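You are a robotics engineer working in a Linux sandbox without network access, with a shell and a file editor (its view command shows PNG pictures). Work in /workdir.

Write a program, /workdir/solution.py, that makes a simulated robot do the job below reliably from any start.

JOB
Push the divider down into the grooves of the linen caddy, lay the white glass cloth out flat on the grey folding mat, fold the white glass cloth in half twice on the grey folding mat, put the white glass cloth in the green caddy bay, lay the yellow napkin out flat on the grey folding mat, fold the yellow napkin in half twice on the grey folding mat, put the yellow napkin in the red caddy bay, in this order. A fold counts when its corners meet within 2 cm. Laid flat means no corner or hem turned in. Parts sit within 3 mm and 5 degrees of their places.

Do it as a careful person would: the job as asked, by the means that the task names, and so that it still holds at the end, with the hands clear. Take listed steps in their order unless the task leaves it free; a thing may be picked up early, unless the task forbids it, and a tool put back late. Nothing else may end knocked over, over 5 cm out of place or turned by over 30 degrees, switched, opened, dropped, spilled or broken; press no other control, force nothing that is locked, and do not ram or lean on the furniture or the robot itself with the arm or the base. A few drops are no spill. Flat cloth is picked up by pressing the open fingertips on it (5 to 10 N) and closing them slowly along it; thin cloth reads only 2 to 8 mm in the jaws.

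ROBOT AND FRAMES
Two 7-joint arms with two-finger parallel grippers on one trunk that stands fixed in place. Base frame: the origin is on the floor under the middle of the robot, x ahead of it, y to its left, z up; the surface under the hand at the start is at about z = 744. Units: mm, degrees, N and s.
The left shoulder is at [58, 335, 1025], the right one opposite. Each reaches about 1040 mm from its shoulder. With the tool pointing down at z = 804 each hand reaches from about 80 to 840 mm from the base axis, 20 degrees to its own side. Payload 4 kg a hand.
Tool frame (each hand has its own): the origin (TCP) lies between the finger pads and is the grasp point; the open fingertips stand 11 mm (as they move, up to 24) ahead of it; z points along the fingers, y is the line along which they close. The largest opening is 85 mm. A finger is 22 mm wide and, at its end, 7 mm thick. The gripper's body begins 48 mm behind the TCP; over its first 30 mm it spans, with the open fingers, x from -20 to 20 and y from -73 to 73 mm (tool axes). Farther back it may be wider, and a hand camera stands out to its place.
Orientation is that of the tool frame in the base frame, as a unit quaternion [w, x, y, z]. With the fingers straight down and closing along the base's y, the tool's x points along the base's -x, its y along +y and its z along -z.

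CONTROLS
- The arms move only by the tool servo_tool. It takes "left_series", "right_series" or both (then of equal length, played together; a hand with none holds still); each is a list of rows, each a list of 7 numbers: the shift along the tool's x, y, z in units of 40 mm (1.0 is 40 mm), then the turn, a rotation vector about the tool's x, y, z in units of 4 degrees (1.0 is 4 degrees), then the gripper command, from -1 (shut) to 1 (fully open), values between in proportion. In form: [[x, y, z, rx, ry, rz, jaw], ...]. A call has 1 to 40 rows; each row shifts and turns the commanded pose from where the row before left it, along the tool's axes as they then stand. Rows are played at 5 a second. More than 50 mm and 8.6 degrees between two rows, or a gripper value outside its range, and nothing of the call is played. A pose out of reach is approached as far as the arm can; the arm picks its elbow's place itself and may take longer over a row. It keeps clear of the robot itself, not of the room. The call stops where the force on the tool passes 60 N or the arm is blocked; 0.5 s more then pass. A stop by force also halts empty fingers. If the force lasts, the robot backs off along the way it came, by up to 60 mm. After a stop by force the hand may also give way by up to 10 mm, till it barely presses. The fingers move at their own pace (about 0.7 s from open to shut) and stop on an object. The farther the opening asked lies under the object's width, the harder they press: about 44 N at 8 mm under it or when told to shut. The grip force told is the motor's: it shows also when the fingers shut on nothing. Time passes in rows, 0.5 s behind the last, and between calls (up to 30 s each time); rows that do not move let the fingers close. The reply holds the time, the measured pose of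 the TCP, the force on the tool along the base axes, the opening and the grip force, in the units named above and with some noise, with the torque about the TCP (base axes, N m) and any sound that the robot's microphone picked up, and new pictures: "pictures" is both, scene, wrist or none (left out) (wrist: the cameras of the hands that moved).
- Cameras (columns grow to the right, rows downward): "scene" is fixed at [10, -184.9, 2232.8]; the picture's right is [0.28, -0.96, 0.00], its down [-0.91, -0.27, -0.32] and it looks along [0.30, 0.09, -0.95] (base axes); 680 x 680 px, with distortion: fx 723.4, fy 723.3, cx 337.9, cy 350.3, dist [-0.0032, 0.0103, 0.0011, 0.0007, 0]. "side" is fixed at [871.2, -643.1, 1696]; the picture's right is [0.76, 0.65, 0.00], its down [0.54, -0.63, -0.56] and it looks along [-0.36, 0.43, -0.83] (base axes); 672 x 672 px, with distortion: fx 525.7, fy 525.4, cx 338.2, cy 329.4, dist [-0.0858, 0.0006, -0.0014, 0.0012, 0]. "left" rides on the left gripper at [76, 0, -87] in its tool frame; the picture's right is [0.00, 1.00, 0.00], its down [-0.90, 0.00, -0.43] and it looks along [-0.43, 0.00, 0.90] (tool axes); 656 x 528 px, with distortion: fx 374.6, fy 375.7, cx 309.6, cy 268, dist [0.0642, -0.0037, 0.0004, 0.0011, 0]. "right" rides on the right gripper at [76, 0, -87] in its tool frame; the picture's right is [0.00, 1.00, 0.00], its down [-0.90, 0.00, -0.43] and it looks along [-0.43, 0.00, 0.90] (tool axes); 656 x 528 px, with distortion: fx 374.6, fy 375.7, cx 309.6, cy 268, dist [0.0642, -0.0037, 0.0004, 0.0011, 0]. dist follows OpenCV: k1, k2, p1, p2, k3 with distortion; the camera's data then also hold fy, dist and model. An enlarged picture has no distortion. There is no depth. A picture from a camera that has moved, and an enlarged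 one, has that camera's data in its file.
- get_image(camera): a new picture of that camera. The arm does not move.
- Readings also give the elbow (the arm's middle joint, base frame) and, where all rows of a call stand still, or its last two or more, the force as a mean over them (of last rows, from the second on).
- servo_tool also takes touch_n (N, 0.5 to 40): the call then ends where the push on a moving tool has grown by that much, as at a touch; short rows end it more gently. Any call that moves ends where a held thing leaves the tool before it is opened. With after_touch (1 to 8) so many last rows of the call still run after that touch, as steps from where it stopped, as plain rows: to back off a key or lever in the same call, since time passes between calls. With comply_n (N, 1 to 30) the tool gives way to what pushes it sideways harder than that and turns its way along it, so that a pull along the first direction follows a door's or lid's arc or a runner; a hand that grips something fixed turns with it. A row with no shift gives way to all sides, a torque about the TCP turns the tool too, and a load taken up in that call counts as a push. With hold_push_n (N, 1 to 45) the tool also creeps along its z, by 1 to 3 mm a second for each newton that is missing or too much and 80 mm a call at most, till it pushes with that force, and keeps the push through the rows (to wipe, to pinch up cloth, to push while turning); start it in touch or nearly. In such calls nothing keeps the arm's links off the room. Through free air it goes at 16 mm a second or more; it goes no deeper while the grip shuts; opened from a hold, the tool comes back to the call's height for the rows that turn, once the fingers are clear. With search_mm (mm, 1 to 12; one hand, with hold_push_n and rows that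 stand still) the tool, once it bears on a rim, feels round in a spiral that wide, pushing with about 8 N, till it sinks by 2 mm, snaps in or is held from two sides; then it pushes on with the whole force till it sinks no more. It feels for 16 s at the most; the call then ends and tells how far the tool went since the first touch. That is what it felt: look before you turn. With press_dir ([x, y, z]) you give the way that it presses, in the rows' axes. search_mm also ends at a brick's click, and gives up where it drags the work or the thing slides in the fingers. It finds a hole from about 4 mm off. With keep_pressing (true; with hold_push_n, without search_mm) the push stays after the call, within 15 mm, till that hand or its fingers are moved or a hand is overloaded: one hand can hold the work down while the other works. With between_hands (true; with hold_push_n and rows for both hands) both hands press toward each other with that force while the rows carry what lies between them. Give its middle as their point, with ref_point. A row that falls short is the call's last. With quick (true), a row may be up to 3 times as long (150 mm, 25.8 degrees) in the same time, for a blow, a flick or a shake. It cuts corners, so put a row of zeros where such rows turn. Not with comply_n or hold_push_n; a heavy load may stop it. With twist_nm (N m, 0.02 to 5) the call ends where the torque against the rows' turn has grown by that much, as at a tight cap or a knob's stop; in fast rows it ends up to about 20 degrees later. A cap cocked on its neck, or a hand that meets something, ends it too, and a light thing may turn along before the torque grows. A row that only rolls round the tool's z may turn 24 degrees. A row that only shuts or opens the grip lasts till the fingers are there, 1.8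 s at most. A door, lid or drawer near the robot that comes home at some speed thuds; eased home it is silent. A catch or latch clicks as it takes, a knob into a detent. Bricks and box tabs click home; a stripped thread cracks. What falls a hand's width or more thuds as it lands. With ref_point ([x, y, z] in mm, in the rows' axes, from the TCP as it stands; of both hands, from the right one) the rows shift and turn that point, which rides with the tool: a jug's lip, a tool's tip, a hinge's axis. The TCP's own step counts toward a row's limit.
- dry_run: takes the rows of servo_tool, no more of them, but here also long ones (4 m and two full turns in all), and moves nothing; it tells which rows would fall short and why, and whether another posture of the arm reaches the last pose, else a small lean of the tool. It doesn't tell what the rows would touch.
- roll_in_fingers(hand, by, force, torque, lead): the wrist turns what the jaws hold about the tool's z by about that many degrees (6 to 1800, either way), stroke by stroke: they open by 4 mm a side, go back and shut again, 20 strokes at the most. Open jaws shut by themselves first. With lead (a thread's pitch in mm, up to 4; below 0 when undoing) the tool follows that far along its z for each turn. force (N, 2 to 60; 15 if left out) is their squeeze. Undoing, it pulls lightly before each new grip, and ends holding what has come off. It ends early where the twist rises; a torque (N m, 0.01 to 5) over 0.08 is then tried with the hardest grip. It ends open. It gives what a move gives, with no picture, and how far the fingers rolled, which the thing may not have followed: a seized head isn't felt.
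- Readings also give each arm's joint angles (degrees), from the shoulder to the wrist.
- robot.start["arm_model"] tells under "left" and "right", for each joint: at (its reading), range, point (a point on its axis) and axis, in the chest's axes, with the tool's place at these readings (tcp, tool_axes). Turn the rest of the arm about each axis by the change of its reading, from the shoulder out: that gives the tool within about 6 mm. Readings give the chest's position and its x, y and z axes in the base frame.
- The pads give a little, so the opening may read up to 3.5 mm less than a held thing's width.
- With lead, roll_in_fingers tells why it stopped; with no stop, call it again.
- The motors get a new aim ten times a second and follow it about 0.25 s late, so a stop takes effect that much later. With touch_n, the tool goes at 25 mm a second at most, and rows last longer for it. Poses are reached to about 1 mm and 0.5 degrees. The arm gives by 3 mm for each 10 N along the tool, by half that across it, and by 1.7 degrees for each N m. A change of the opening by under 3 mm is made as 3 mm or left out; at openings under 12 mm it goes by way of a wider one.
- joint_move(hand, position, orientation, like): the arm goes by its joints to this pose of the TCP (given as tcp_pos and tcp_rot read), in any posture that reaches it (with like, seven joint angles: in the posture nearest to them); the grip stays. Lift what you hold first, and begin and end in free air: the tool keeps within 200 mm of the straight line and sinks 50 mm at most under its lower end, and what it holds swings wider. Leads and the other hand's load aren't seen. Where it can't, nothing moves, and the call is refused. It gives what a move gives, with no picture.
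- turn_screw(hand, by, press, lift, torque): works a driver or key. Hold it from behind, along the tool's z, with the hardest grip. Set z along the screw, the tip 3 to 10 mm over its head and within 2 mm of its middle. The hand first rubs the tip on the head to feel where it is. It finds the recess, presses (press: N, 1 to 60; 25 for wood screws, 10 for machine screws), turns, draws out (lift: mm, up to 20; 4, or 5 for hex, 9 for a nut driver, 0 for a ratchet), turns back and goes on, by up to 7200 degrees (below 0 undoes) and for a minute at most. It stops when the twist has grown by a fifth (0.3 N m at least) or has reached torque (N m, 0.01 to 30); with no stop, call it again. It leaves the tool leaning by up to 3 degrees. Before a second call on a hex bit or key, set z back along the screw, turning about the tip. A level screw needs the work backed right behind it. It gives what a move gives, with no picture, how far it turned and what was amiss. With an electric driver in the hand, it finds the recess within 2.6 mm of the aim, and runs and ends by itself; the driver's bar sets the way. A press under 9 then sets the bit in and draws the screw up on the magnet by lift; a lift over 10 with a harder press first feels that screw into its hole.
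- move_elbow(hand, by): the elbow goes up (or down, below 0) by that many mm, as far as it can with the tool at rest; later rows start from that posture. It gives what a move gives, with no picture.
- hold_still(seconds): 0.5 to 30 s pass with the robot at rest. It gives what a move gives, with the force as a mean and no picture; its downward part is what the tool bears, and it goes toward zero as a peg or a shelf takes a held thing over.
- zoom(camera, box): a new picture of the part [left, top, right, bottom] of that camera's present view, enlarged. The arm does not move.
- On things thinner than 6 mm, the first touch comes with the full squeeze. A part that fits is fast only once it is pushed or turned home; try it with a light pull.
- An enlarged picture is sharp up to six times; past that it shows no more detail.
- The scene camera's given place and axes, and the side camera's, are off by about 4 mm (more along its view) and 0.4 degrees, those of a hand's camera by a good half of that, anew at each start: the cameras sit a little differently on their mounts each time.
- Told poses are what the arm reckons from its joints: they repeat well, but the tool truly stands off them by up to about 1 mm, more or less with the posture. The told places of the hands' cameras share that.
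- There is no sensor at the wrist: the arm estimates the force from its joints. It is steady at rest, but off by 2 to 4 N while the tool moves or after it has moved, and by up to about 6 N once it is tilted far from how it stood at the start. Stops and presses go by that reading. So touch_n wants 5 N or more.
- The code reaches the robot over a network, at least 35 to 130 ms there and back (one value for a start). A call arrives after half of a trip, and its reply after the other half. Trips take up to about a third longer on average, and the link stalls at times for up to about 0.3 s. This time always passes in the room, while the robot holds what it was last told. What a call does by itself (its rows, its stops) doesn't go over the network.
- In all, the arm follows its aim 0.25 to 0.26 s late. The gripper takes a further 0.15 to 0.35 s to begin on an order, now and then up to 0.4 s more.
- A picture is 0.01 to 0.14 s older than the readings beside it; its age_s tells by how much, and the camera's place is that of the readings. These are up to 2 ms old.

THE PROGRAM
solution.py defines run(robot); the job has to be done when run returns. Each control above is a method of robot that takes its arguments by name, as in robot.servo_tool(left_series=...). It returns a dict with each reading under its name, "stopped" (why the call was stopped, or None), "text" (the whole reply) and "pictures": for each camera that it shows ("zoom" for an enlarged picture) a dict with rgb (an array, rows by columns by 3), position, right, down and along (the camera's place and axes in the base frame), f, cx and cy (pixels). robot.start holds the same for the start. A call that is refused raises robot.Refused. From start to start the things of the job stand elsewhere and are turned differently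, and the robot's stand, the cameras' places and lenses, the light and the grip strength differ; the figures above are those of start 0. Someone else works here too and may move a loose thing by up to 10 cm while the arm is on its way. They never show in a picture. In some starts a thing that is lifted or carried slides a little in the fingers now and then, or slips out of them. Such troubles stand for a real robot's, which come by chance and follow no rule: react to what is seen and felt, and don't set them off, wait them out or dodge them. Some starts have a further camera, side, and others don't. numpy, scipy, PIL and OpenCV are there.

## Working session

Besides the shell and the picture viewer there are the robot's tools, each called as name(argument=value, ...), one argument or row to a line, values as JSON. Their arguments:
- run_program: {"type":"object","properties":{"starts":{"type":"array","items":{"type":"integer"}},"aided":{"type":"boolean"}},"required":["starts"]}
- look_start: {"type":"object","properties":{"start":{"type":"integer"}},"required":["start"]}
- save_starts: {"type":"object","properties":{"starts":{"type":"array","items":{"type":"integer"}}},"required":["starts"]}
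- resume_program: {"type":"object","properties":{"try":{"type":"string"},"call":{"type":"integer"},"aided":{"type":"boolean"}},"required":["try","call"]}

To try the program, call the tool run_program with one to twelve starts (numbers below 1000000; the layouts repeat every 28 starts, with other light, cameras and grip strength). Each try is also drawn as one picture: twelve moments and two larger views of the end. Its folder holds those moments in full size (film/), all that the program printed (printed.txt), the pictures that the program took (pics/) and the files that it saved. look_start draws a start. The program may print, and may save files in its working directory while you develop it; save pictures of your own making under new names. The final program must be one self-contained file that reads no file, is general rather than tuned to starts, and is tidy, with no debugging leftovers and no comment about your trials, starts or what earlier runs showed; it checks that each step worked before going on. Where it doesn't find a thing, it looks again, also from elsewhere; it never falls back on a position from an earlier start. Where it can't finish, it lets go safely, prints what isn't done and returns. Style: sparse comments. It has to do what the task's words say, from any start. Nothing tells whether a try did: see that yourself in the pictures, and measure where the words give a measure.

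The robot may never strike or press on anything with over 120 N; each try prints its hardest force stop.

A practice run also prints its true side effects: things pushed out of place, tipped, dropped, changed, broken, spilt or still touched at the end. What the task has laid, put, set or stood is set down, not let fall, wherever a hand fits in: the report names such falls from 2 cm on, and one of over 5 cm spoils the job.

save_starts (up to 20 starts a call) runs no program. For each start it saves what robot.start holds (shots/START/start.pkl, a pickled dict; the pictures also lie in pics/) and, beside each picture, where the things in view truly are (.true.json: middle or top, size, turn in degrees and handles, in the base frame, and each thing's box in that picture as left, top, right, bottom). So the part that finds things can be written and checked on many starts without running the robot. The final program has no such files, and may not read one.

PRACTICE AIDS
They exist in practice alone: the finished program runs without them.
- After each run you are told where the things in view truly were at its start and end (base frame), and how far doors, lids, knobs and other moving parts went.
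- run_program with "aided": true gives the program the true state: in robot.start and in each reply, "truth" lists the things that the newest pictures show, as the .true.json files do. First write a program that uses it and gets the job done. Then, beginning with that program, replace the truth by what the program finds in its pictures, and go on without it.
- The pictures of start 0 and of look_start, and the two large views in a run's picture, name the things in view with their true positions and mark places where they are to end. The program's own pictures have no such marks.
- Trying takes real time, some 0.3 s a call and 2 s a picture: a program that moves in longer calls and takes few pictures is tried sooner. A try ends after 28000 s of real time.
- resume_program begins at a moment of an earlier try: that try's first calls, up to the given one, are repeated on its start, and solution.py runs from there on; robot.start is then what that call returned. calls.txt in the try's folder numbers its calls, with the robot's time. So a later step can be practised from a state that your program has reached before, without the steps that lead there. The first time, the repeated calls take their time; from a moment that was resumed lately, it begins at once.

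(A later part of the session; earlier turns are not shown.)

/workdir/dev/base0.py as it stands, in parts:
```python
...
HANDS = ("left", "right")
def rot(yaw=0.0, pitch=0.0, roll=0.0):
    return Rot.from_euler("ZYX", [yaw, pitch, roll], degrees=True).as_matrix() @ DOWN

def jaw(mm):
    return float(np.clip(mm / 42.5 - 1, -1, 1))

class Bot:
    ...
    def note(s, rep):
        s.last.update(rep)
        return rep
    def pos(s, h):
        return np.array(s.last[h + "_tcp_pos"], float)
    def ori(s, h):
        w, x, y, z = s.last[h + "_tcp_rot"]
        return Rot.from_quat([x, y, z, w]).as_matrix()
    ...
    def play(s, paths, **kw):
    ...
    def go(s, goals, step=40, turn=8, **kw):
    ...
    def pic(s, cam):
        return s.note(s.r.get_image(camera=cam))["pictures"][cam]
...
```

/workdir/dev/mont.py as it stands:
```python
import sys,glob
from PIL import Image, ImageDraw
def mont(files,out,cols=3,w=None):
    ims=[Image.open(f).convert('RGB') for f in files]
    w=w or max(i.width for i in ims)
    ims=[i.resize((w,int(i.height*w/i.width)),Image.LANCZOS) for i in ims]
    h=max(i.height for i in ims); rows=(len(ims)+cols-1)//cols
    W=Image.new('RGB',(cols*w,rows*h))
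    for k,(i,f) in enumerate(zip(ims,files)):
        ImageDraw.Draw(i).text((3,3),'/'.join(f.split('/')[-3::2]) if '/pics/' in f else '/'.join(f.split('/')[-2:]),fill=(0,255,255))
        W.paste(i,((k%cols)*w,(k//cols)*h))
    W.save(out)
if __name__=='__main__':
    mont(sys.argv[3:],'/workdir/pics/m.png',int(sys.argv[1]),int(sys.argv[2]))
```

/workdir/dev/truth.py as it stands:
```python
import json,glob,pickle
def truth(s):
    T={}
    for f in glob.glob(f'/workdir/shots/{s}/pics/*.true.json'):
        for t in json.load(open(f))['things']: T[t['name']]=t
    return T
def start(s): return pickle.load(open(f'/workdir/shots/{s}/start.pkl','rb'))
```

```bash
cd /workdir; for d in runs/00[5-9]*; do echo $d; grep -v "^ *\(pinch\)\? \(left\|right\) " $d/printed.txt | cut -c1-220; ls $d/pics/*.png | xargs -n1 basename | tr '\n' ' '; done
```

```text
runs/005_start100
/workdir/runs/005_start100 ['.link', 'solution.py', 'printed.txt', 'pics'] 2 1798060031.1967876
variant C 30 8
left [336.07475025 596.62899241 741.        ] 40.95180193706287
right [318.39778903 269.04383384 741.        ] -49.15009283145187
pinch     [[335, 599, 740], [313, 267, 740], [571, 229, 743], [591, 590, 741]] 750.0 1.0 w 0.0 2.0 7.9 18
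lift     [[314, 601, 741], [321, 266, 767], [572, 226, 742], [587, 587, 741]] 784.0 1.0 w 0.0 2.0 9.2 26
over     [[311, 500, 741], [475, 251, 841], [584, 224, 742], [567, 585, 741]] 858.0 0.69 w 0.0 2.0 11.9 39
open     [[310, 502, 741], [484, 221, 744], [584, 224, 742], [567, 585, 741]] 766.0 0.7 w 30.0 30.0 13.4 44
up     [[310, 502, 741], [484, 221, 744], [584, 224, 742], [567, 585, 741]] 766.0 0.7 w 30.0 30.0 14.5 47
end     [[310, 502, 741], [484, 221, 744], [584, 224, 742], [567, 585, 741]] 766.0 0.7 w 30.0 30.0 16.1 52
000_left.png 000_right.png 000_scene.png 000_side.png 003_left.png 003_right.png 005_left.png 005_right.png 006_left.png 006_right.png 010_left.png 010_right.png 010_scene.png runs/005_start16
/workdir/runs/005_start16 ['.link', 'solution.py', 'printed.txt', 'pics'] 2 1798060030.169237
variant A 20 -2
left [328.24945421 600.33437545 741.        ] 85.08343399398998
right [309.68918562 266.26599934 741.        ] -95.12035554303952
pinch     [[328, 614, 740], [298, 256, 741], [575, 229, 742], [596, 591, 741]] 743.0 1.0 w 0.0 0.0 12.2 35
lift     [[321, 613, 741], [297, 256, 741], [575, 229, 742], [596, 591, 741]] 743.0 1.0 w 0.0 0.0 13.2 41
over     [[321, 613, 741], [297, 256, 741], [575, 229, 742], [596, 591, 741]] 743.0 1.0 w 0.0 0.0 16.5 49
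open     [[321, 613, 741], [297, 256, 741], [575, 229, 742], [596, 591, 741]] 743.0 1.0 w 30.0 30.0 18.1 51
up     [[321, 613, 741], [297, 256, 741], [575, 229, 742], [596, 591, 741]] 743.0 1.0 w 30.0 30.0 19.4 53
end     [[321, 613, 741], [297, 256, 741], [575, 229, 742], [596, 591, 741]] 743.0 1.0 w 30.0 30.0 21.5 58
000_left.png 000_right.png 000_scene.png 000_side.png 003_left.png 003_right.png 005_left.png 005_right.png 006_left.png 006_right.png 010_left.png 010_right.png 010_scene.png runs/005_start44
/workdir/runs/005_start44 ['.link', 'solution.py', 'printed.txt', 'pics'] 2 1798060030.329733
variant A 30 -2
left [333.231057   599.90585048 741.        ] 85.08343399398998
right [314.66923273 265.81975856 741.        ] -95.12035554303952
pinch     [[337, 613, 742], [301, 256, 741], [575, 236, 743], [588, 598, 741]] 752.0 1.0 w 2.3 0.0 13.0 37
lift     [[344, 613, 778], [295, 262, 741], [573, 236, 743], [589, 597, 741]] 790.0 0.99 w 2.3 0.0 14.3 45
over     [[523, 597, 837], [312, 350, 741], [563, 237, 742], [589, 597, 741]] 848.0 0.69 w 2.3 0.0 18.2 62
open     [[535, 629, 743], [313, 351, 741], [563, 237, 742], [589, 597, 741]] 774.0 0.71 w 30.4 30.0 19.4 68
up     [[535, 629, 743], [313, 351, 741], [563, 237, 742], [589, 597, 741]] 774.0 0.71 w 30.4 30.0 20.7 70
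end     [[535, 629, 743], [313, 351, 741], [563, 237, 742], [589, 597, 741]] 774.0 0.71 w 30.4 30.0 22.1 73
000_left.png 000_right.png 000_scene.png 000_side.png 004_left.png 004_right.png 006_left.png 006_right.png 007_left.png 007_right.png 011_left.png 011_right.png 011_scene.png runs/005_start72
/workdir/runs/005_start72 ['.link', 'solution.py', 'printed.txt', 'pics'] 2 1798060033.7453988
variant B 20 -2
left [333.50840709 604.89815225 741.        ] -3.1798301198642207
right [314.39188263 260.8274568  741.        ] -3.1798301198642207
pinch     [[321, 614, 741], [301, 254, 741], [580, 229, 743], [600, 590, 741]] 743.0 1.0 w 0.0 0.0 10.9 14
lift     [[321, 614, 741], [301, 254, 741], [580, 229, 743], [600, 590, 741]] 743.0 1.0 w 0.0 0.0 12.1 18
Traceback (most recent call last):
  File "solution.py", line 92, in run
    r=b.play(path,pictures='wrist'); cloth(r,'over'); b.show()
  File "solution.py", line 40, in play
    rep = s.note(s.r.servo_tool(**a, **kw))
                 ~~~~~~~~~~~~~~^^^^^^^^^^^
Refused: row 1 steps farther than a row can; nothing moved
000_left.png 000_right.png 000_scene.png 000_side.png 004_left.png 004_right.png 005_left.png 005_right.png 
```

```bash
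cd /workdir; a=runs/005_start44/pics; c=runs/005_start100/pics; python3 dev/mont.py 4 440 $a/004_left.png $a/004_right.png $a/006_left.png $a/011_left.png $c/003_left.png $c/003_right.png $c/005_right.png $c/010_right.png; head -c 600 runs/005_start72/calls.txt; python3 - <<'EOF'
import sys; sys.path.insert(0,'/workdir/dev')
from truth import *
for s in range(28):
    d=start(s); print(s,[int(x) for x in d['left_joint angles']],[int(x) for x in d['right_joint angles']],d['left_tcp_rot'],d['right_tcp_rot'])
EOF
```

```text
1 7.5 s servo_tool
2 8.3 s servo_tool
3 10.9 s servo_tool
4 12.1 s servo_tool
0 [-22, 21, -46, 81, 15, 84, 155] [-5, 31, -42, 78, 20, 78, 143] [-0.002, -0.001, 1.0, 0.0] [0.0, 0.001, 1.0, 0.0]
1 [9, 34, -29, 72, 16, 77, 142] [-46, 35, -86, 89, 35, 88, 139] [-0.002, 0.0, 1.0, 0.0] [0.0, 0.0, 1.0, 0.0]
2 [12, 21, -26, 79, 9, 81, 141] [-36, 33, -77, 84, 32, 87, 140] [0.0, -0.001, 1.0, 0.0] [0.001, 0.0, 1.0, 0.0]
3 [-5, 30, -40, 78, 19, 78, 144] [-31, 30, -57, 89, 26, 74, 151] [0.0, 0.0, 1.0, 0.0] [0.0, -0.001, 1.0, 0.0]
4 [-10, 27, -37, 87, 17, 70, 149] [-48, 4, 0, 93, 0, 81, -132] [0.0, 0.0, 1.0, 0.0] [0.0, 0.0, 1.0, 0.0]
5 [-7, 26, -36, 81, 15, 77, 150] [-22, 32, -62, 81, 28, 83, 140] [0.0, 0.0, 1.0, 0.0] [0.0, -0.001, 1.0, 0.0]
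6 [-6, 17, -41, 85, 11, 81, 144] [-29, 30, -67, 80, 27, 87, 143] [0.0, 0.0, 1.0, 0.0] [0.001, -0.001, 1.0, 0.0]
7 [-31, 38, -74, 88, 36, 81, 134] [-7, 30, -45, 75, 21, 81, 143] [0.0, 0.001, 1.0, 0.0] [0.0, 0.0, 1.0, 0.0]
8 [38, 18, -7, 85, 2, 76, 134] [22, 15, 51, 90, -12, 79, -149] [-0.001, 0.0, 1.0, 0.0] [0.001, 0.0, 1.0, 0.0]
9 [-19, 30, -53, 84, 24, 77, 143] [-18, 29, -54, 81, 23, 80, 144] [0.001, 0.0, 1.0, 0.0] [0.0, 0.0, 1.0, 0.0]
10 [-8, 25, -35, 84, 15, 74, 151] [-33, 34, -77, 80, 33, 91, 139] [-0.001, 0.002, 1.0, 0.002] [0.0, 0.0, 1.0, 0.0]
11 [-8, 26, -38, 81, 16, 77, 149] [-38, 32, -78, 84, 32, 88, 141] [0.0, -0.001, 1.0, 0.0] [0.0, 0.0, 1.0, 0.0]
12 [-6, 21, -28, 85, 10, 74, 157] [-10, 30, -46, 78, 21, 80, 144] [0.0, -0.001, 1.0, 0.0] [-0.001, 0.003, 1.0, 0.001]
13 [-7, 32, -48, 74, 23, 83, 141] [-29, 29, -66, 81, 26, 85, 144] [0.0, 0.0, 1.0, 0.0] [0.001, 0.0, 1.0, 0.001]
14 [6, 19, -30, 78, 9, 84, 143] [-26, 33, -62, 90, 30, 74, 140] [0.0, 0.0, 1.0, 0.0] [0.0, 0.0, 1.0, 0.0]
15 [-9, 20, -30, 83, 10, 79, 158] [-13, 31, -50, 82, 24, 77, 142] [0.0, -0.001, 1.0, 0.0] [0.0, 0.0, 1.0, 0.0]
16 [-7, 20, -27, 84, 9, 77, 159] [0, 31, -36, 76, 18, 77, 143] [0.0, 0.0, 1.0, 0.0] [0.0, 0.0, 1.0, -0.001]
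17 [3, 12, -24, 86, 5, 81, 152] [-18, 32, -55, 83, 26, 78, 141] [0.0, -0.001, 1.0, 0.001] [0.0, -0.001, 1.0, 0.0]
18 [-10, 28, -41, 85, 19, 72, 147] [-7, 18, -44, 85, 12, 80, 142] [0.002, 0.002, 1.0, 0.0] [0.0, 0.001, 1.0, 0.002]
19 [-15, 33, -55, 81, 27, 79, 139] [-16, 14, -48, 86, 11, 83, 147] [0.0, -0.001, 1.0, -0.001] [0.001, 0.0, 1.0, 0.0]
20 [5, 34, -33, 72, 18, 78, 141] [-44, 39, -87, 93, 39, 85, 134] [-0.001, -0.001, 1.0, 0.0] [0.0, 0.0, 1.0, 0.0]
21 [-25, 24, -55, 79, 20, 85, 150] [-3, 32, -40, 80, 20, 75, 143] [0.0, -0.001, 1.0, 0.0] [0.0, -0.002, 1.0, -0.001]
22 [0, 15, -32, 84, 8, 82, 148] [-25, 32, -61, 87, 29, 77, 140] [0.0, 0.0, 1.0, 0.0] [0.001, 0.0, 1.0, 0.0]
23 [4, 28, -27, 75, 12, 78, 149] [-38, 39, -81, 91, 38, 84, 134] [0.0, -0.001, 1.0, 0.001] [0.0, 0.0, 1.0, 0.0]
24 [1, 33, -36, 75, 19, 76, 141] [22, 31, 57, 82, -26, 80, -145] [0.0, -0.002, 1.0, -0.001] [0.0, -0.001, 1.0, 0.0]
25 [-4, 30, -40, 76, 19, 79, 144] [-20, 28, -53, 84, 23, 79, 145] [0.001, 0.0, 1.0, 0.0] [0.001, 0.0, 1.0, 0.001]
26 [-12, 25, -42, 80, 17, 80, 150] [-34, 30, -72, 80, 28, 90, 143] [0.001, 0.0, 1.0, 0.0] [0.001, 0.0, 1.0, 0.001]
27 [17, 23, -21, 79, 8, 79, 140] [26, 27, 66, 82, -24, 86, -141] [0.0, 0.0, 1.0, 0.0] [0.001, -0.002, 1.0, -0.001]
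```

View /workdir/pics/m.png

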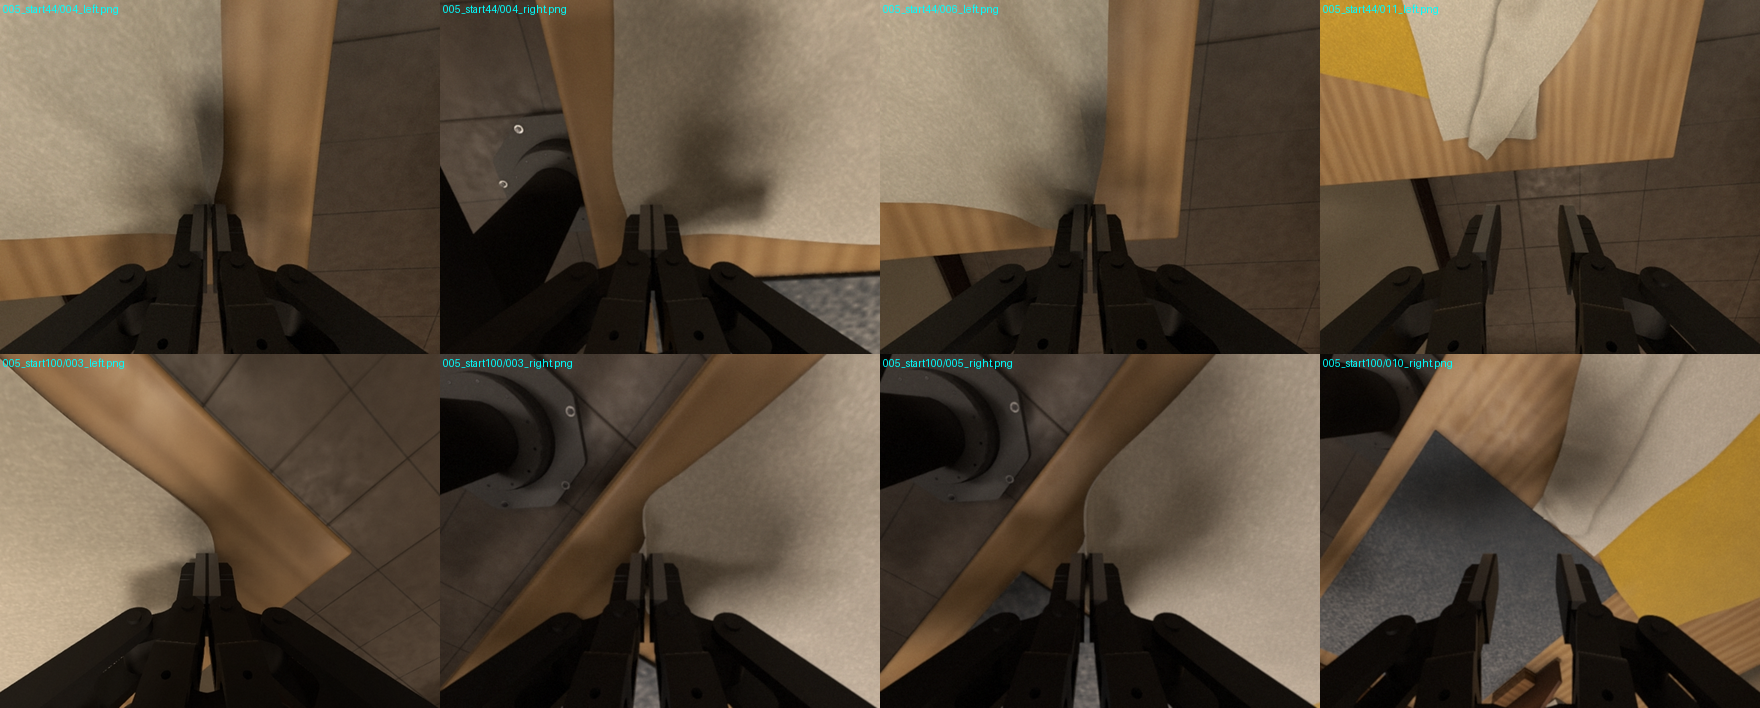

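```bash
cd /workdir; cat >> dev/base0.py <<'EOF'

import os, re, time
T0 = time.time()
def unit(v): return np.asarray(v, float) / np.linalg.norm(v)
def log(*a):
    with open('log.txt', 'a') as f: print(*a, file=f)
def I(v): return np.round(np.array(v, float)).astype(int).tolist()
def startno():
    return int(re.search(r'start(\d+)', os.getcwd()).group(1))
def thing(b, name):
    for t in b.last['truth']:
        if name in t['name']: return t
def quat(R):
    x, y, z, w = Rot.from_matrix(R).as_quat()
    return [float(w), float(x), float(y), float(z)]
def home(b):
    for h, sg in (('left', 1), ('right', -1)):
        b.note(b.r.joint_move(hand=h, position=[430, sg * 330, 1020], orientation=quat(rot(180)), like=[-25, 20, -35, 90, 12, 75, -15]))
def yaw_for(h, d, mid=None):
    y = np.degrees(np.arctan2(d[1], d[0])) - 90
    mid = mid if mid is not None else (150 if h == 'left' else -150)
    return (y - mid + 90) % 180 - 90 + mid
EOF
cat > dev/e4.py <<'EOF'
def run(robot):
    b = Bot(robot)
    k=(startno()//28)%12
    home(b); log(b.last['clock'],b.last['left_joint angles'],b.last['right_joint angles'])
    b.pic('scene')
    V=[('A',30,4,0,7),('A',40,4,0,7),('A',40,-3,4,7),('A',50,-3,4,7),('B',30,4,0,7),('B',40,4,0,7),('B',40,-3,4,7),('C',40,12,0,7),('A',30,8,0,7),('A',40,8,0,10),('A',30,-3,5,7),('A',24,6,0,10)]
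    kind,w,e,tilt,F=V[k]
    log('variant',V[k])
    b.go({h:(None,None,-1) for h in HANDS}); b.go({h:(None,None,-1) for h in HANDS}); log('empty',[b.last[h+'_finger_force'] for h in HANDS])
    for trial in range(3):
        C=np.array(thing(b,'white')['own_corners'])
        goals={};P={};UV={}
        for h,c,o,f in (('left',C[0],C[1],C[3]),('right',C[1],C[0],C[2])):
            u=unit((o-c)*[1,1,0]); v=unit((f-c)*[1,1,0]); UV[h]=u,v
            if kind=='A': g=c+u*13+v*(e+w/2); d=v
            if kind=='B': g=c+v*13+u*(e+w/2); d=u
            if kind=='C': d=unit(u+v); g=c+d*(e+w/2)
            R=Rot.from_rotvec(np.cross([0,0,1],-d)*np.radians(tilt)).as_matrix()@rot(yaw_for(h,d))
            g=g*[1,1,0]+[0,0,745]-R[:,2]*24
            P[h]=g; goals[h]=(g+[0,0,25],R,jaw(w))
        b.go(goals)
        b.go({h:(g,) for h,g in P.items()})
        t=b.last['clock']
        seq=[[w,w,w,w,w/2,0,0],[w,w,w,w,0,0],[w,w,w,w,w*.75,w*.5,w*.25,0,0]][trial]
        r=b.play({h:[(b.pos(h),b.ori(h),jaw(x)) for x in seq] for h in HANDS},hold_push_n=F)
        log(' pinch',round(b.last['clock']-t,1),[(b.last[h+'_width'],b.last[h+'_finger_force'],b.pos(h)[2]) for h in HANDS])
        p={h:b.pos(h) for h in HANDS}
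        r=b.go({h:(p[h]+UV[h][1]*14+[0,0,35],) for h in HANDS},step=15,pictures='wrist' if trial==0 else 'none')
        C=np.array(thing(b,'white')['own_corners'])
        log('   lift',[(b.last[h+'_width'],b.last[h+'_finger_force'],I(C[i]-b.pos(h))) for i,h in enumerate(HANDS)],r['stopped'])
        r=b.go({h:(p[h]+UV[h][1]*5+[0,0,3],) for h in HANDS},step=15)
        b.go({h:(None,None,jaw(w)) for h in HANDS})
        b.go({h:(p[h]+[0,0,40],) for h in HANDS}); b.pic('scene')
        t=thing(b,'white'); log('   down',I(t['own_corners']),t['top_z'],t['lies_open'])
    log(b.last['clock'],time.time()-T0)
EOF
sed -i 's/b.pos(h)\[2\]) for/float(b.pos(h)[2])) for/' dev/e4.py
cat dev/base0.py dev/e4.py > solution.py
```

```text
(no output)
```

run_program(
  starts=[16,44,72,100,128,156,184,212,240,268,296,324],
  aided=true,
)

```text
start 16: the program ran to its end; ended at 63 s after 29 calls; force stops 0; side effects: none; picture: runs/006_start16/film.png
truly, at the start (base frame, mm): linen caddy middle [524.0, -381.0, 761.0], turned -95.0 degrees; divider middle [694.0, -80.0, 781.0], turned -91.0 degrees; white glass cloth middle [455.0, 419.0, 741.0], its own corners [[321.0, 614.0, 741.0], [301.0, 254.0, 741.0], [580.0, 229.0, 743.0], [600.0, 590.0, 741.0]], 100% lying open; grey folding mat top [485.0, 5.0, 744.0], turned -90.0 degrees; green caddy bay top [425.0, -372.0, 747.0], turned -95.0 degrees; yellow napkin middle [679.0, 360.0, 741.0], its own corners [[569.0, 553.0, 741.0], [491.0, 261.0, 741.0], [782.0, 176.0, 741.0], [861.0, 468.0, 742.0]], 100% lying open; red caddy bay top [624.0, -391.0, 747.0], turned -95.0 degrees; slotted rest middle [694.0, -80.0, 752.0], turned -91.0 degrees; leaflet middle [864.0, -266.0, 873.0], turned -90.0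 degrees
truly, at the end (base frame, mm): linen caddy middle [524.0, -381.0, 761.0], turned -95.0 degrees; divider middle [694.0, -80.0, 781.0], turned -91.0 degrees; white glass cloth middle [429.0, 421.0, 741.0], its own corners [[298.0, 608.0, 741.0], [278.0, 264.0, 741.0], [554.0, 233.0, 742.0], [571.0, 594.0, 741.0]], 100% lying open; grey folding mat top [485.0, 5.0, 744.0], turned -90.0 degrees; green caddy bay top [425.0, -372.0, 747.0], turned -95.0 degrees; yellow napkin middle [679.0, 360.0, 741.0], its own corners [[569.0, 553.0, 741.0], [491.0, 260.0, 741.0], [782.0, 176.0, 741.0], [861.0, 468.0, 742.0]], 100% lying open; red caddy bay top [624.0, -391.0, 747.0], turned -95.0 degrees

start 44: the program ran to its end; ended at 64 s after 29 calls; force stops 0; side effects: none; picture: runs/006_start44/film.png
truly, at the start (base frame, mm): linen caddy middle [524.0, -381.0, 761.0], turned -95.0 degrees; divider middle [694.0, -80.0, 781.0], turned -91.0 degrees; white glass cloth middle [455.0, 419.0, 741.0], its own corners [[321.0, 614.0, 741.0], [301.0, 254.0, 741.0], [580.0, 229.0, 743.0], [600.0, 590.0, 741.0]], 100% lying open; grey folding mat top [485.0, 5.0, 744.0], turned -90.0 degrees; green caddy bay top [424.0, -372.0, 747.0], turned -95.0 degrees; yellow napkin middle [679.0, 360.0, 741.0], its own corners [[569.0, 552.0, 741.0], [491.0, 260.0, 741.0], [782.0, 176.0, 741.0], [861.0, 468.0, 742.0]], 100% lying open; red caddy bay top [624.0, -391.0, 747.0], turned -95.0 degrees; slotted rest middle [694.0, -80.0, 752.0], turned -91.0 degrees; leaflet middle [864.0, -266.0, 873.0], turned -90.0 degrees
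truly, at the end (base frame, mm): linen caddy middle [524.0, -381.0, 761.0], turned -95.0 degrees; divider middle [694.0, -80.0, 781.0], turned -91.0 degrees; white glass cloth middle [414.0, 425.0, 742.0], its own corners [[302.0, 621.0, 741.0], [279.0, 271.0, 742.0], [527.0, 231.0, 743.0], [560.0, 588.0, 741.0]], 97% lying open; grey folding mat top [485.0, 5.0, 744.0], turned -90.0 degrees; green caddy bay top [424.0, -372.0, 747.0], turned -95.0 degrees; yellow napkin middle [679.0, 360.0, 741.0], its own corners [[569.0, 552.0, 741.0], [491.0, 260.0, 741.0], [782.0, 176.0, 741.0], [861.0, 468.0, 742.0]], 100% lying open; red caddy bay top [624.0, -391.0, 747.0], turned -95.0 degrees

start 72: the program ran to its end; ended at 64 s after 29 calls; force stops 0; side effects: none; picture: runs/006_start72/film.png
truly, at the start (base frame, mm): linen caddy middle [524.0, -381.0, 761.0], turned -95.0 degrees; divider middle [694.0, -80.0, 781.0], turned -91.0 degrees; white glass cloth middle [455.0, 419.0, 741.0], its own corners [[321.0, 614.0, 741.0], [301.0, 254.0, 741.0], [580.0, 229.0, 743.0], [600.0, 590.0, 741.0]], 100% lying open; grey folding mat top [485.0, 5.0, 744.0], turned -90.0 degrees; green caddy bay top [425.0, -372.0, 747.0], turned -95.0 degrees; yellow napkin middle [679.0, 360.0, 741.0], its own corners [[569.0, 553.0, 741.0], [491.0, 261.0, 741.0], [782.0, 176.0, 741.0], [861.0, 468.0, 742.0]], 100% lying open; red caddy bay top [624.0, -391.0, 747.0], turned -95.0 degrees
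truly, at the end (base frame, mm): linen caddy middle [524.0, -381.0, 761.0], turned -95.0 degrees; divider middle [694.0, -80.0, 781.0], turned -91.0 degrees; white glass cloth middle [446.0, 415.0, 741.0], its own corners [[346.0, 613.0, 743.0], [286.0, 268.0, 741.0], [552.0, 221.0, 742.0], [602.0, 574.0, 741.0]], 100% lying open; grey folding mat top [485.0, 5.0, 744.0], turned -90.0 degrees; green caddy bay top [425.0, -372.0, 747.0], turned -95.0 degrees; yellow napkin middle [679.0, 360.0, 741.0], its own corners [[569.0, 552.0, 741.0], [491.0, 260.0, 741.0], [782.0, 176.0, 741.0], [861.0, 468.0, 742.0]], 100% lying open; red caddy bay top [624.0, -391.0, 747.0], turned -95.0 degrees

start 100: the program ran to its end; ended at 73 s after 29 calls; force stops 0; side effects: none; picture: runs/006_start100/film.png
truly, at the start (base frame, mm): linen caddy middle [524.0, -381.0, 761.0], turned -95.0 degrees; divider middle [694.0, -80.0, 781.0], turned -91.0 degrees; white glass cloth middle [455.0, 419.0, 741.0], its own corners [[321.0, 614.0, 741.0], [301.0, 254.0, 741.0], [580.0, 229.0, 743.0], [600.0, 590.0, 741.0]], 100% lying open; grey folding mat top [485.0, 5.0, 744.0], turned -90.0 degrees; green caddy bay top [425.0, -372.0, 747.0], turned -95.0 degrees; yellow napkin middle [679.0, 360.0, 741.0], its own corners [[569.0, 553.0, 741.0], [491.0, 261.0, 741.0], [782.0, 176.0, 741.0], [861.0, 468.0, 742.0]], 100% lying open; red caddy bay top [624.0, -391.0, 747.0], turned -95.0 degrees; slotted rest middle [694.0, -80.0, 752.0], turned -91.0 degrees
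truly, at the end (base frame, mm): linen caddy middle [524.0, -381.0, 761.0], turned -95.0 degrees; divider middle [694.0, -80.0, 781.0], turned -91.0 degrees; white glass cloth middle [439.0, 425.0, 741.0], its own corners [[307.0, 613.0, 741.0], [305.0, 263.0, 742.0], [566.0, 238.0, 743.0], [578.0, 599.0, 741.0]], 100% lying open; grey folding mat top [485.0, 5.0, 744.0], turned -90.0 degrees; green caddy bay top [425.0, -372.0, 747.0], turned -95.0 degrees; yellow napkin middle [679.0, 360.0, 741.0], its own corners [[569.0, 552.0, 741.0], [491.0, 260.0, 740.0], [782.0, 176.0, 741.0], [861.0, 468.0, 742.0]], 100% lying open; red caddy bay top [624.0, -391.0, 747.0], turned -95.0 degrees

start 128: the program ran to its end; ended at 59 s after 29 calls; force stops 0; side effects: none; picture: runs/006_start128/film.png
truly, at the start (base frame, mm): linen caddy middle [524.0, -381.0, 761.0], turned -95.0 degrees; divider middle [694.0, -80.0, 781.0], turned -91.0 degrees; white glass cloth middle [455.0, 419.0, 741.0], its own corners [[321.0, 614.0, 741.0], [301.0, 254.0, 741.0], [580.0, 229.0, 743.0], [600.0, 590.0, 741.0]], 100% lying open; grey folding mat top [485.0, 5.0, 744.0], turned -90.0 degrees; green caddy bay top [424.0, -372.0, 747.0], turned -95.0 degrees; yellow napkin middle [679.0, 360.0, 741.0], its own corners [[569.0, 552.0, 741.0], [491.0, 260.0, 741.0], [782.0, 176.0, 741.0], [861.0, 468.0, 742.0]], 100% lying open; red caddy bay top [624.0, -391.0, 747.0], turned -95.0 degrees
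truly, at the end (base frame, mm): linen caddy middle [524.0, -381.0, 761.0], turned -95.0 degrees; divider middle [694.0, -80.0, 781.0], turned -91.0 degrees; white glass cloth middle [439.0, 411.0, 741.0], its own corners [[301.0, 590.0, 741.0], [299.0, 248.0, 741.0], [566.0, 224.0, 742.0], [578.0, 586.0, 741.0]], 100% lying open; grey folding mat top [485.0, 5.0, 744.0], turned -90.0 degrees; green caddy bay top [424.0, -372.0, 747.0], turned -95.0 degrees; yellow napkin middle [679.0, 360.0, 741.0], its own corners [[569.0, 552.0, 741.0], [491.0, 260.0, 741.0], [782.0, 176.0, 741.0], [861.0, 468.0, 742.0]], 100% lying open; red caddy bay top [624.0, -391.0, 747.0], turned -95.0 degrees

start 156: the program ran to its end; ended at 65 s after 29 calls; force stops 0; side effects: none; picture: runs/006_start156/film.png
truly, at the start (base frame, mm): linen caddy middle [524.0, -381.0, 761.0], turned -95.0 degrees; divider middle [694.0, -80.0, 781.0], turned -91.0 degrees; white glass cloth middle [455.0, 419.0, 741.0], its own corners [[321.0, 614.0, 741.0], [301.0, 254.0, 741.0], [580.0, 229.0, 743.0], [600.0, 590.0, 741.0]], 100% lying open; grey folding mat top [485.0, 5.0, 744.0], turned -90.0 degrees; green caddy bay top [424.0, -372.0, 747.0], turned -95.0 degrees; yellow napkin middle [679.0, 360.0, 741.0], its own corners [[569.0, 552.0, 741.0], [491.0, 260.0, 741.0], [782.0, 176.0, 741.0], [861.0, 468.0, 742.0]], 100% lying open; red caddy bay top [624.0, -391.0, 747.0], turned -95.0 degrees; slotted rest middle [694.0, -80.0, 752.0], turned -91.0 degrees; leaflet middle [864.0, -266.0, 873.0], turned -90.0 degrees
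truly, at the end (base frame, mm): linen caddy middle [524.0, -381.0, 761.0], turned -95.0 degrees; divider middle [694.0, -80.0, 781.0], turned -91.0 degrees; white glass cloth middle [443.0, 415.0, 741.0], its own corners [[304.0, 587.0, 744.0], [294.0, 261.0, 742.0], [566.0, 228.0, 742.0], [582.0, 589.0, 741.0]], 99% lying open; grey folding mat top [485.0, 5.0, 744.0], turned -90.0 degrees; green caddy bay top [424.0, -372.0, 747.0], turned -95.0 degrees; yellow napkin middle [679.0, 360.0, 741.0], its own corners [[569.0, 552.0, 741.0], [491.0, 260.0, 741.0], [782.0, 176.0, 741.0], [861.0, 468.0, 742.0]], 100% lying open; red caddy bay top [624.0, -391.0, 747.0], turned -95.0 degrees

start 184: the program ran to its end; ended at 60 s after 29 calls; force stops 0; side effects: none; picture: runs/006_start184/film.png
truly, at the start (base frame, mm): linen caddy middle [524.0, -381.0, 761.0], turned -95.0 degrees; divider middle [694.0, -80.0, 781.0], turned -91.0 degrees; white glass cloth middle [455.0, 419.0, 741.0], its own corners [[321.0, 614.0, 741.0], [301.0, 254.0, 741.0], [580.0, 229.0, 743.0], [600.0, 590.0, 741.0]], 100% lying open; grey folding mat top [485.0, 5.0, 744.0], turned -90.0 degrees; green caddy bay top [425.0, -372.0, 747.0], turned -95.0 degrees; yellow napkin middle [679.0, 360.0, 741.0], its own corners [[569.0, 553.0, 741.0], [491.0, 261.0, 741.0], [782.0, 176.0, 741.0], [861.0, 468.0, 742.0]], 100% lying open; red caddy bay top [624.0, -391.0, 747.0], turned -95.0 degrees; slotted rest middle [694.0, -80.0, 752.0], turned -91.0 degrees; leaflet middle [864.0, -266.0, 873.0], turned -90.0 degrees
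truly, at the end (base frame, mm): linen caddy middle [524.0, -381.0, 761.0], turned -95.0 degrees; divider middle [694.0, -80.0, 781.0], turned -91.0 degrees; white glass cloth middle [449.0, 419.0, 741.0], its own corners [[322.0, 602.0, 748.0], [292.0, 273.0, 743.0], [564.0, 225.0, 742.0], [597.0, 585.0, 741.0]], 99% lying open; grey folding mat top [485.0, 5.0, 744.0], turned -90.0 degrees; green caddy bay top [425.0, -372.0, 747.0], turned -95.0 degrees; yellow napkin middle [679.0, 360.0, 741.0], its own corners [[569.0, 553.0, 741.0], [491.0, 260.0, 741.0], [782.0, 176.0, 741.0], [861.0, 468.0, 742.0]], 100% lying open; red caddy bay top [624.0, -391.0, 747.0], turned -95.0 degrees

start 212: the program ran to its end; ended at 66 s after 29 calls; force stops 0; side effects: none; picture: runs/006_start212/film.png
truly, at the start (base frame, mm): linen caddy middle [524.0, -381.0, 761.0], turned -95.0 degrees; divider middle [694.0, -80.0, 781.0], turned -91.0 degrees; white glass cloth middle [455.0, 419.0, 741.0], its own corners [[321.0, 614.0, 741.0], [301.0, 254.0, 741.0], [580.0, 229.0, 743.0], [600.0, 590.0, 741.0]], 100% lying open; grey folding mat top [485.0, 5.0, 744.0], turned -90.0 degrees; green caddy bay top [424.0, -372.0, 747.0], turned -95.0 degrees; yellow napkin middle [679.0, 360.0, 741.0], its own corners [[569.0, 552.0, 741.0], [491.0, 260.0, 741.0], [782.0, 176.0, 741.0], [861.0, 468.0, 742.0]], 100% lying open; red caddy bay top [624.0, -391.0, 747.0], turned -95.0 degrees
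truly, at the end (base frame, mm): linen caddy middle [524.0, -381.0, 761.0], turned -95.0 degrees; divider middle [694.0, -80.0, 781.0], turned -91.0 degrees; white glass cloth middle [435.0, 410.0, 741.0], its own corners [[298.0, 592.0, 741.0], [310.0, 249.0, 741.0], [567.0, 227.0, 742.0], [569.0, 588.0, 741.0]], 100% lying open; grey folding mat top [485.0, 5.0, 744.0], turned -90.0 degrees; green caddy bay top [424.0, -372.0, 747.0], turned -95.0 degrees; yellow napkin middle [679.0, 360.0, 741.0], its own corners [[569.0, 552.0, 741.0], [491.0, 260.0, 741.0], [782.0, 176.0, 741.0], [861.0, 468.0, 742.0]], 100% lying open; red caddy bay top [624.0, -391.0, 747.0], turned -95.0 degrees

start 240: the program ran to its end; ended at 57 s after 29 calls; force stops 0; side effects: none; picture: runs/006_start240/film.png
truly, at the start (base frame, mm): linen caddy middle [524.0, -381.0, 761.0], turned -95.0 degrees; divider middle [694.0, -80.0, 781.0], turned -91.0 degrees; white glass cloth middle [455.0, 419.0, 741.0], its own corners [[321.0, 614.0, 741.0], [301.0, 254.0, 741.0], [580.0, 229.0, 743.0], [600.0, 590.0, 741.0]], 100% lying open; grey folding mat top [485.0, 5.0, 744.0], turned -90.0 degrees; green caddy bay top [425.0, -372.0, 747.0], turned -95.0 degrees; yellow napkin middle [679.0, 360.0, 741.0], its own corners [[569.0, 553.0, 741.0], [491.0, 261.0, 741.0], [782.0, 176.0, 741.0], [861.0, 468.0, 742.0]], 100% lying open; red caddy bay top [624.0, -391.0, 747.0], turned -95.0 degrees; slotted rest middle [694.0, -80.0, 752.0], turned -91.0 degrees
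truly, at the end (base frame, mm): linen caddy middle [524.0, -381.0, 761.0], turned -95.0 degrees; divider middle [694.0, -80.0, 781.0], turned -91.0 degrees; white glass cloth middle [433.0, 424.0, 741.0], its own corners [[297.0, 609.0, 748.0], [291.0, 273.0, 741.0], [557.0, 237.0, 743.0], [572.0, 598.0, 741.0]], 100% lying open; grey folding mat top [485.0, 5.0, 744.0], turned -90.0 degrees; green caddy bay top [425.0, -372.0, 747.0], turned -95.0 degrees; yellow napkin middle [679.0, 360.0, 741.0], its own corners [[569.0, 553.0, 741.0], [491.0, 260.0, 741.0], [782.0, 176.0, 741.0], [861.0, 468.0, 742.0]], 100% lying open; red caddy bay top [624.0, -391.0, 747.0], turned -95.0 degrees

start 268: the program ran to its end; ended at 67 s after 29 calls; force stops 0; side effects: none; picture: runs/006_start268/film.png
truly, at the start (base frame, mm): linen caddy middle [524.0, -381.0, 761.0], turned -95.0 degrees; divider middle [694.0, -80.0, 781.0], turned -91.0 degrees; white glass cloth middle [455.0, 419.0, 741.0], its own corners [[321.0, 614.0, 741.0], [301.0, 254.0, 741.0], [580.0, 229.0, 743.0], [600.0, 590.0, 741.0]], 100% lying open; grey folding mat top [485.0, 5.0, 744.0], turned -90.0 degrees; green caddy bay top [424.0, -372.0, 747.0], turned -95.0 degrees; yellow napkin middle [679.0, 360.0, 741.0], its own corners [[569.0, 552.0, 741.0], [491.0, 260.0, 741.0], [782.0, 176.0, 741.0], [861.0, 468.0, 742.0]], 100% lying open; red caddy bay top [624.0, -391.0, 747.0], turned -95.0 degrees; slotted rest middle [694.0, -80.0, 752.0], turned -91.0 degrees; leaflet middle [864.0, -266.0, 873.0], turned -90.0 degrees
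truly, at the end (base frame, mm): linen caddy middle [524.0, -381.0, 761.0], turned -95.0 degrees; divider middle [694.0, -80.0, 781.0], turned -91.0 degrees; white glass cloth middle [425.0, 418.0, 742.0], its own corners [[289.0, 598.0, 741.0], [307.0, 259.0, 741.0], [547.0, 232.0, 742.0], [559.0, 594.0, 741.0]], 95% lying open; grey folding mat top [485.0, 5.0, 744.0], turned -90.0 degrees; green caddy bay top [424.0, -372.0, 747.0], turned -95.0 degrees; yellow napkin middle [679.0, 360.0, 741.0], its own corners [[569.0, 552.0, 741.0], [491.0, 260.0, 741.0], [782.0, 176.0, 741.0], [861.0, 468.0, 742.0]], 100% lying open; red caddy bay top [624.0, -391.0, 747.0], turned -95.0 degrees

start 296: the program ran to its end; ended at 61 s after 29 calls; force stops 0; side effects: none; picture: runs/006_start296/film.png
truly, at the start (base frame, mm): linen caddy middle [524.0, -381.0, 761.0], turned -95.0 degrees; divider middle [694.0, -80.0, 781.0], turned -91.0 degrees; white glass cloth middle [455.0, 419.0, 741.0], its own corners [[321.0, 614.0, 741.0], [301.0, 254.0, 741.0], [580.0, 229.0, 743.0], [600.0, 590.0, 741.0]], 100% lying open; grey folding mat top [485.0, 5.0, 744.0], turned -90.0 degrees; green caddy bay top [424.0, -372.0, 747.0], turned -95.0 degrees; yellow napkin middle [679.0, 360.0, 741.0], its own corners [[569.0, 552.0, 741.0], [491.0, 260.0, 741.0], [782.0, 176.0, 741.0], [861.0, 468.0, 742.0]], 100% lying open; red caddy bay top [624.0, -391.0, 747.0], turned -95.0 degrees; slotted rest middle [694.0, -80.0, 752.0], turned -91.0 degrees; leaflet middle [864.0, -266.0, 873.0], turned -90.0 degrees
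truly, at the end (base frame, mm): linen caddy middle [524.0, -381.0, 761.0], turned -95.0 degrees; divider middle [694.0, -80.0, 781.0], turned -91.0 degrees; white glass cloth middle [457.0, 419.0, 741.0], its own corners [[328.0, 609.0, 741.0], [304.0, 259.0, 741.0], [579.0, 229.0, 743.0], [600.0, 590.0, 741.0]], 100% lying open; grey folding mat top [485.0, 5.0, 744.0], turned -90.0 degrees; green caddy bay top [424.0, -372.0, 747.0], turned -95.0 degrees; yellow napkin middle [679.0, 360.0, 741.0], its own corners [[569.0, 552.0, 741.0], [491.0, 260.0, 741.0], [782.0, 176.0, 741.0], [861.0, 468.0, 742.0]], 100% lying open; red caddy bay top [624.0, -391.0, 747.0], turned -95.0 degrees

start 324: the program ran to its end; ended at 59 s after 29 calls; force stops 0; side effects: none; picture: runs/006_start324/film.png
truly, at the start (base frame, mm): linen caddy middle [524.0, -381.0, 761.0], turned -95.0 degrees; divider middle [694.0, -80.0, 781.0], turned -91.0 degrees; white glass cloth middle [455.0, 419.0, 741.0], its own corners [[321.0, 614.0, 741.0], [301.0, 254.0, 741.0], [580.0, 229.0, 743.0], [600.0, 590.0, 741.0]], 100% lying open; grey folding mat top [485.0, 5.0, 744.0], turned -90.0 degrees; green caddy bay top [425.0, -372.0, 747.0], turned -95.0 degrees; yellow napkin middle [679.0, 360.0, 741.0], its own corners [[569.0, 553.0, 741.0], [491.0, 261.0, 741.0], [782.0, 176.0, 741.0], [861.0, 468.0, 742.0]], 100% lying open; red caddy bay top [624.0, -391.0, 747.0], turned -95.0 degrees; slotted rest middle [694.0, -80.0, 752.0], turned -91.0 degrees; leaflet middle [864.0, -266.0, 873.0], turned -90.0 degrees
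truly, at the end (base frame, mm): linen caddy middle [524.0, -381.0, 761.0], turned -95.0 degrees; divider middle [694.0, -80.0, 781.0], turned -91.0 degrees; white glass cloth middle [442.0, 418.0, 741.0], its own corners [[302.0, 597.0, 741.0], [300.0, 256.0, 741.0], [575.0, 236.0, 743.0], [576.0, 598.0, 741.0]], 100% lying open; grey folding mat top [485.0, 5.0, 744.0], turned -90.0 degrees; green caddy bay top [425.0, -372.0, 747.0], turned -95.0 degrees; yellow napkin middle [679.0, 360.0, 741.0], its own corners [[569.0, 552.0, 741.0], [491.0, 260.0, 741.0], [782.0, 176.0, 741.0], [861.0, 468.0, 742.0]], 100% lying open; red caddy bay top [624.0, -391.0, 747.0], turned -95.0 degrees
```

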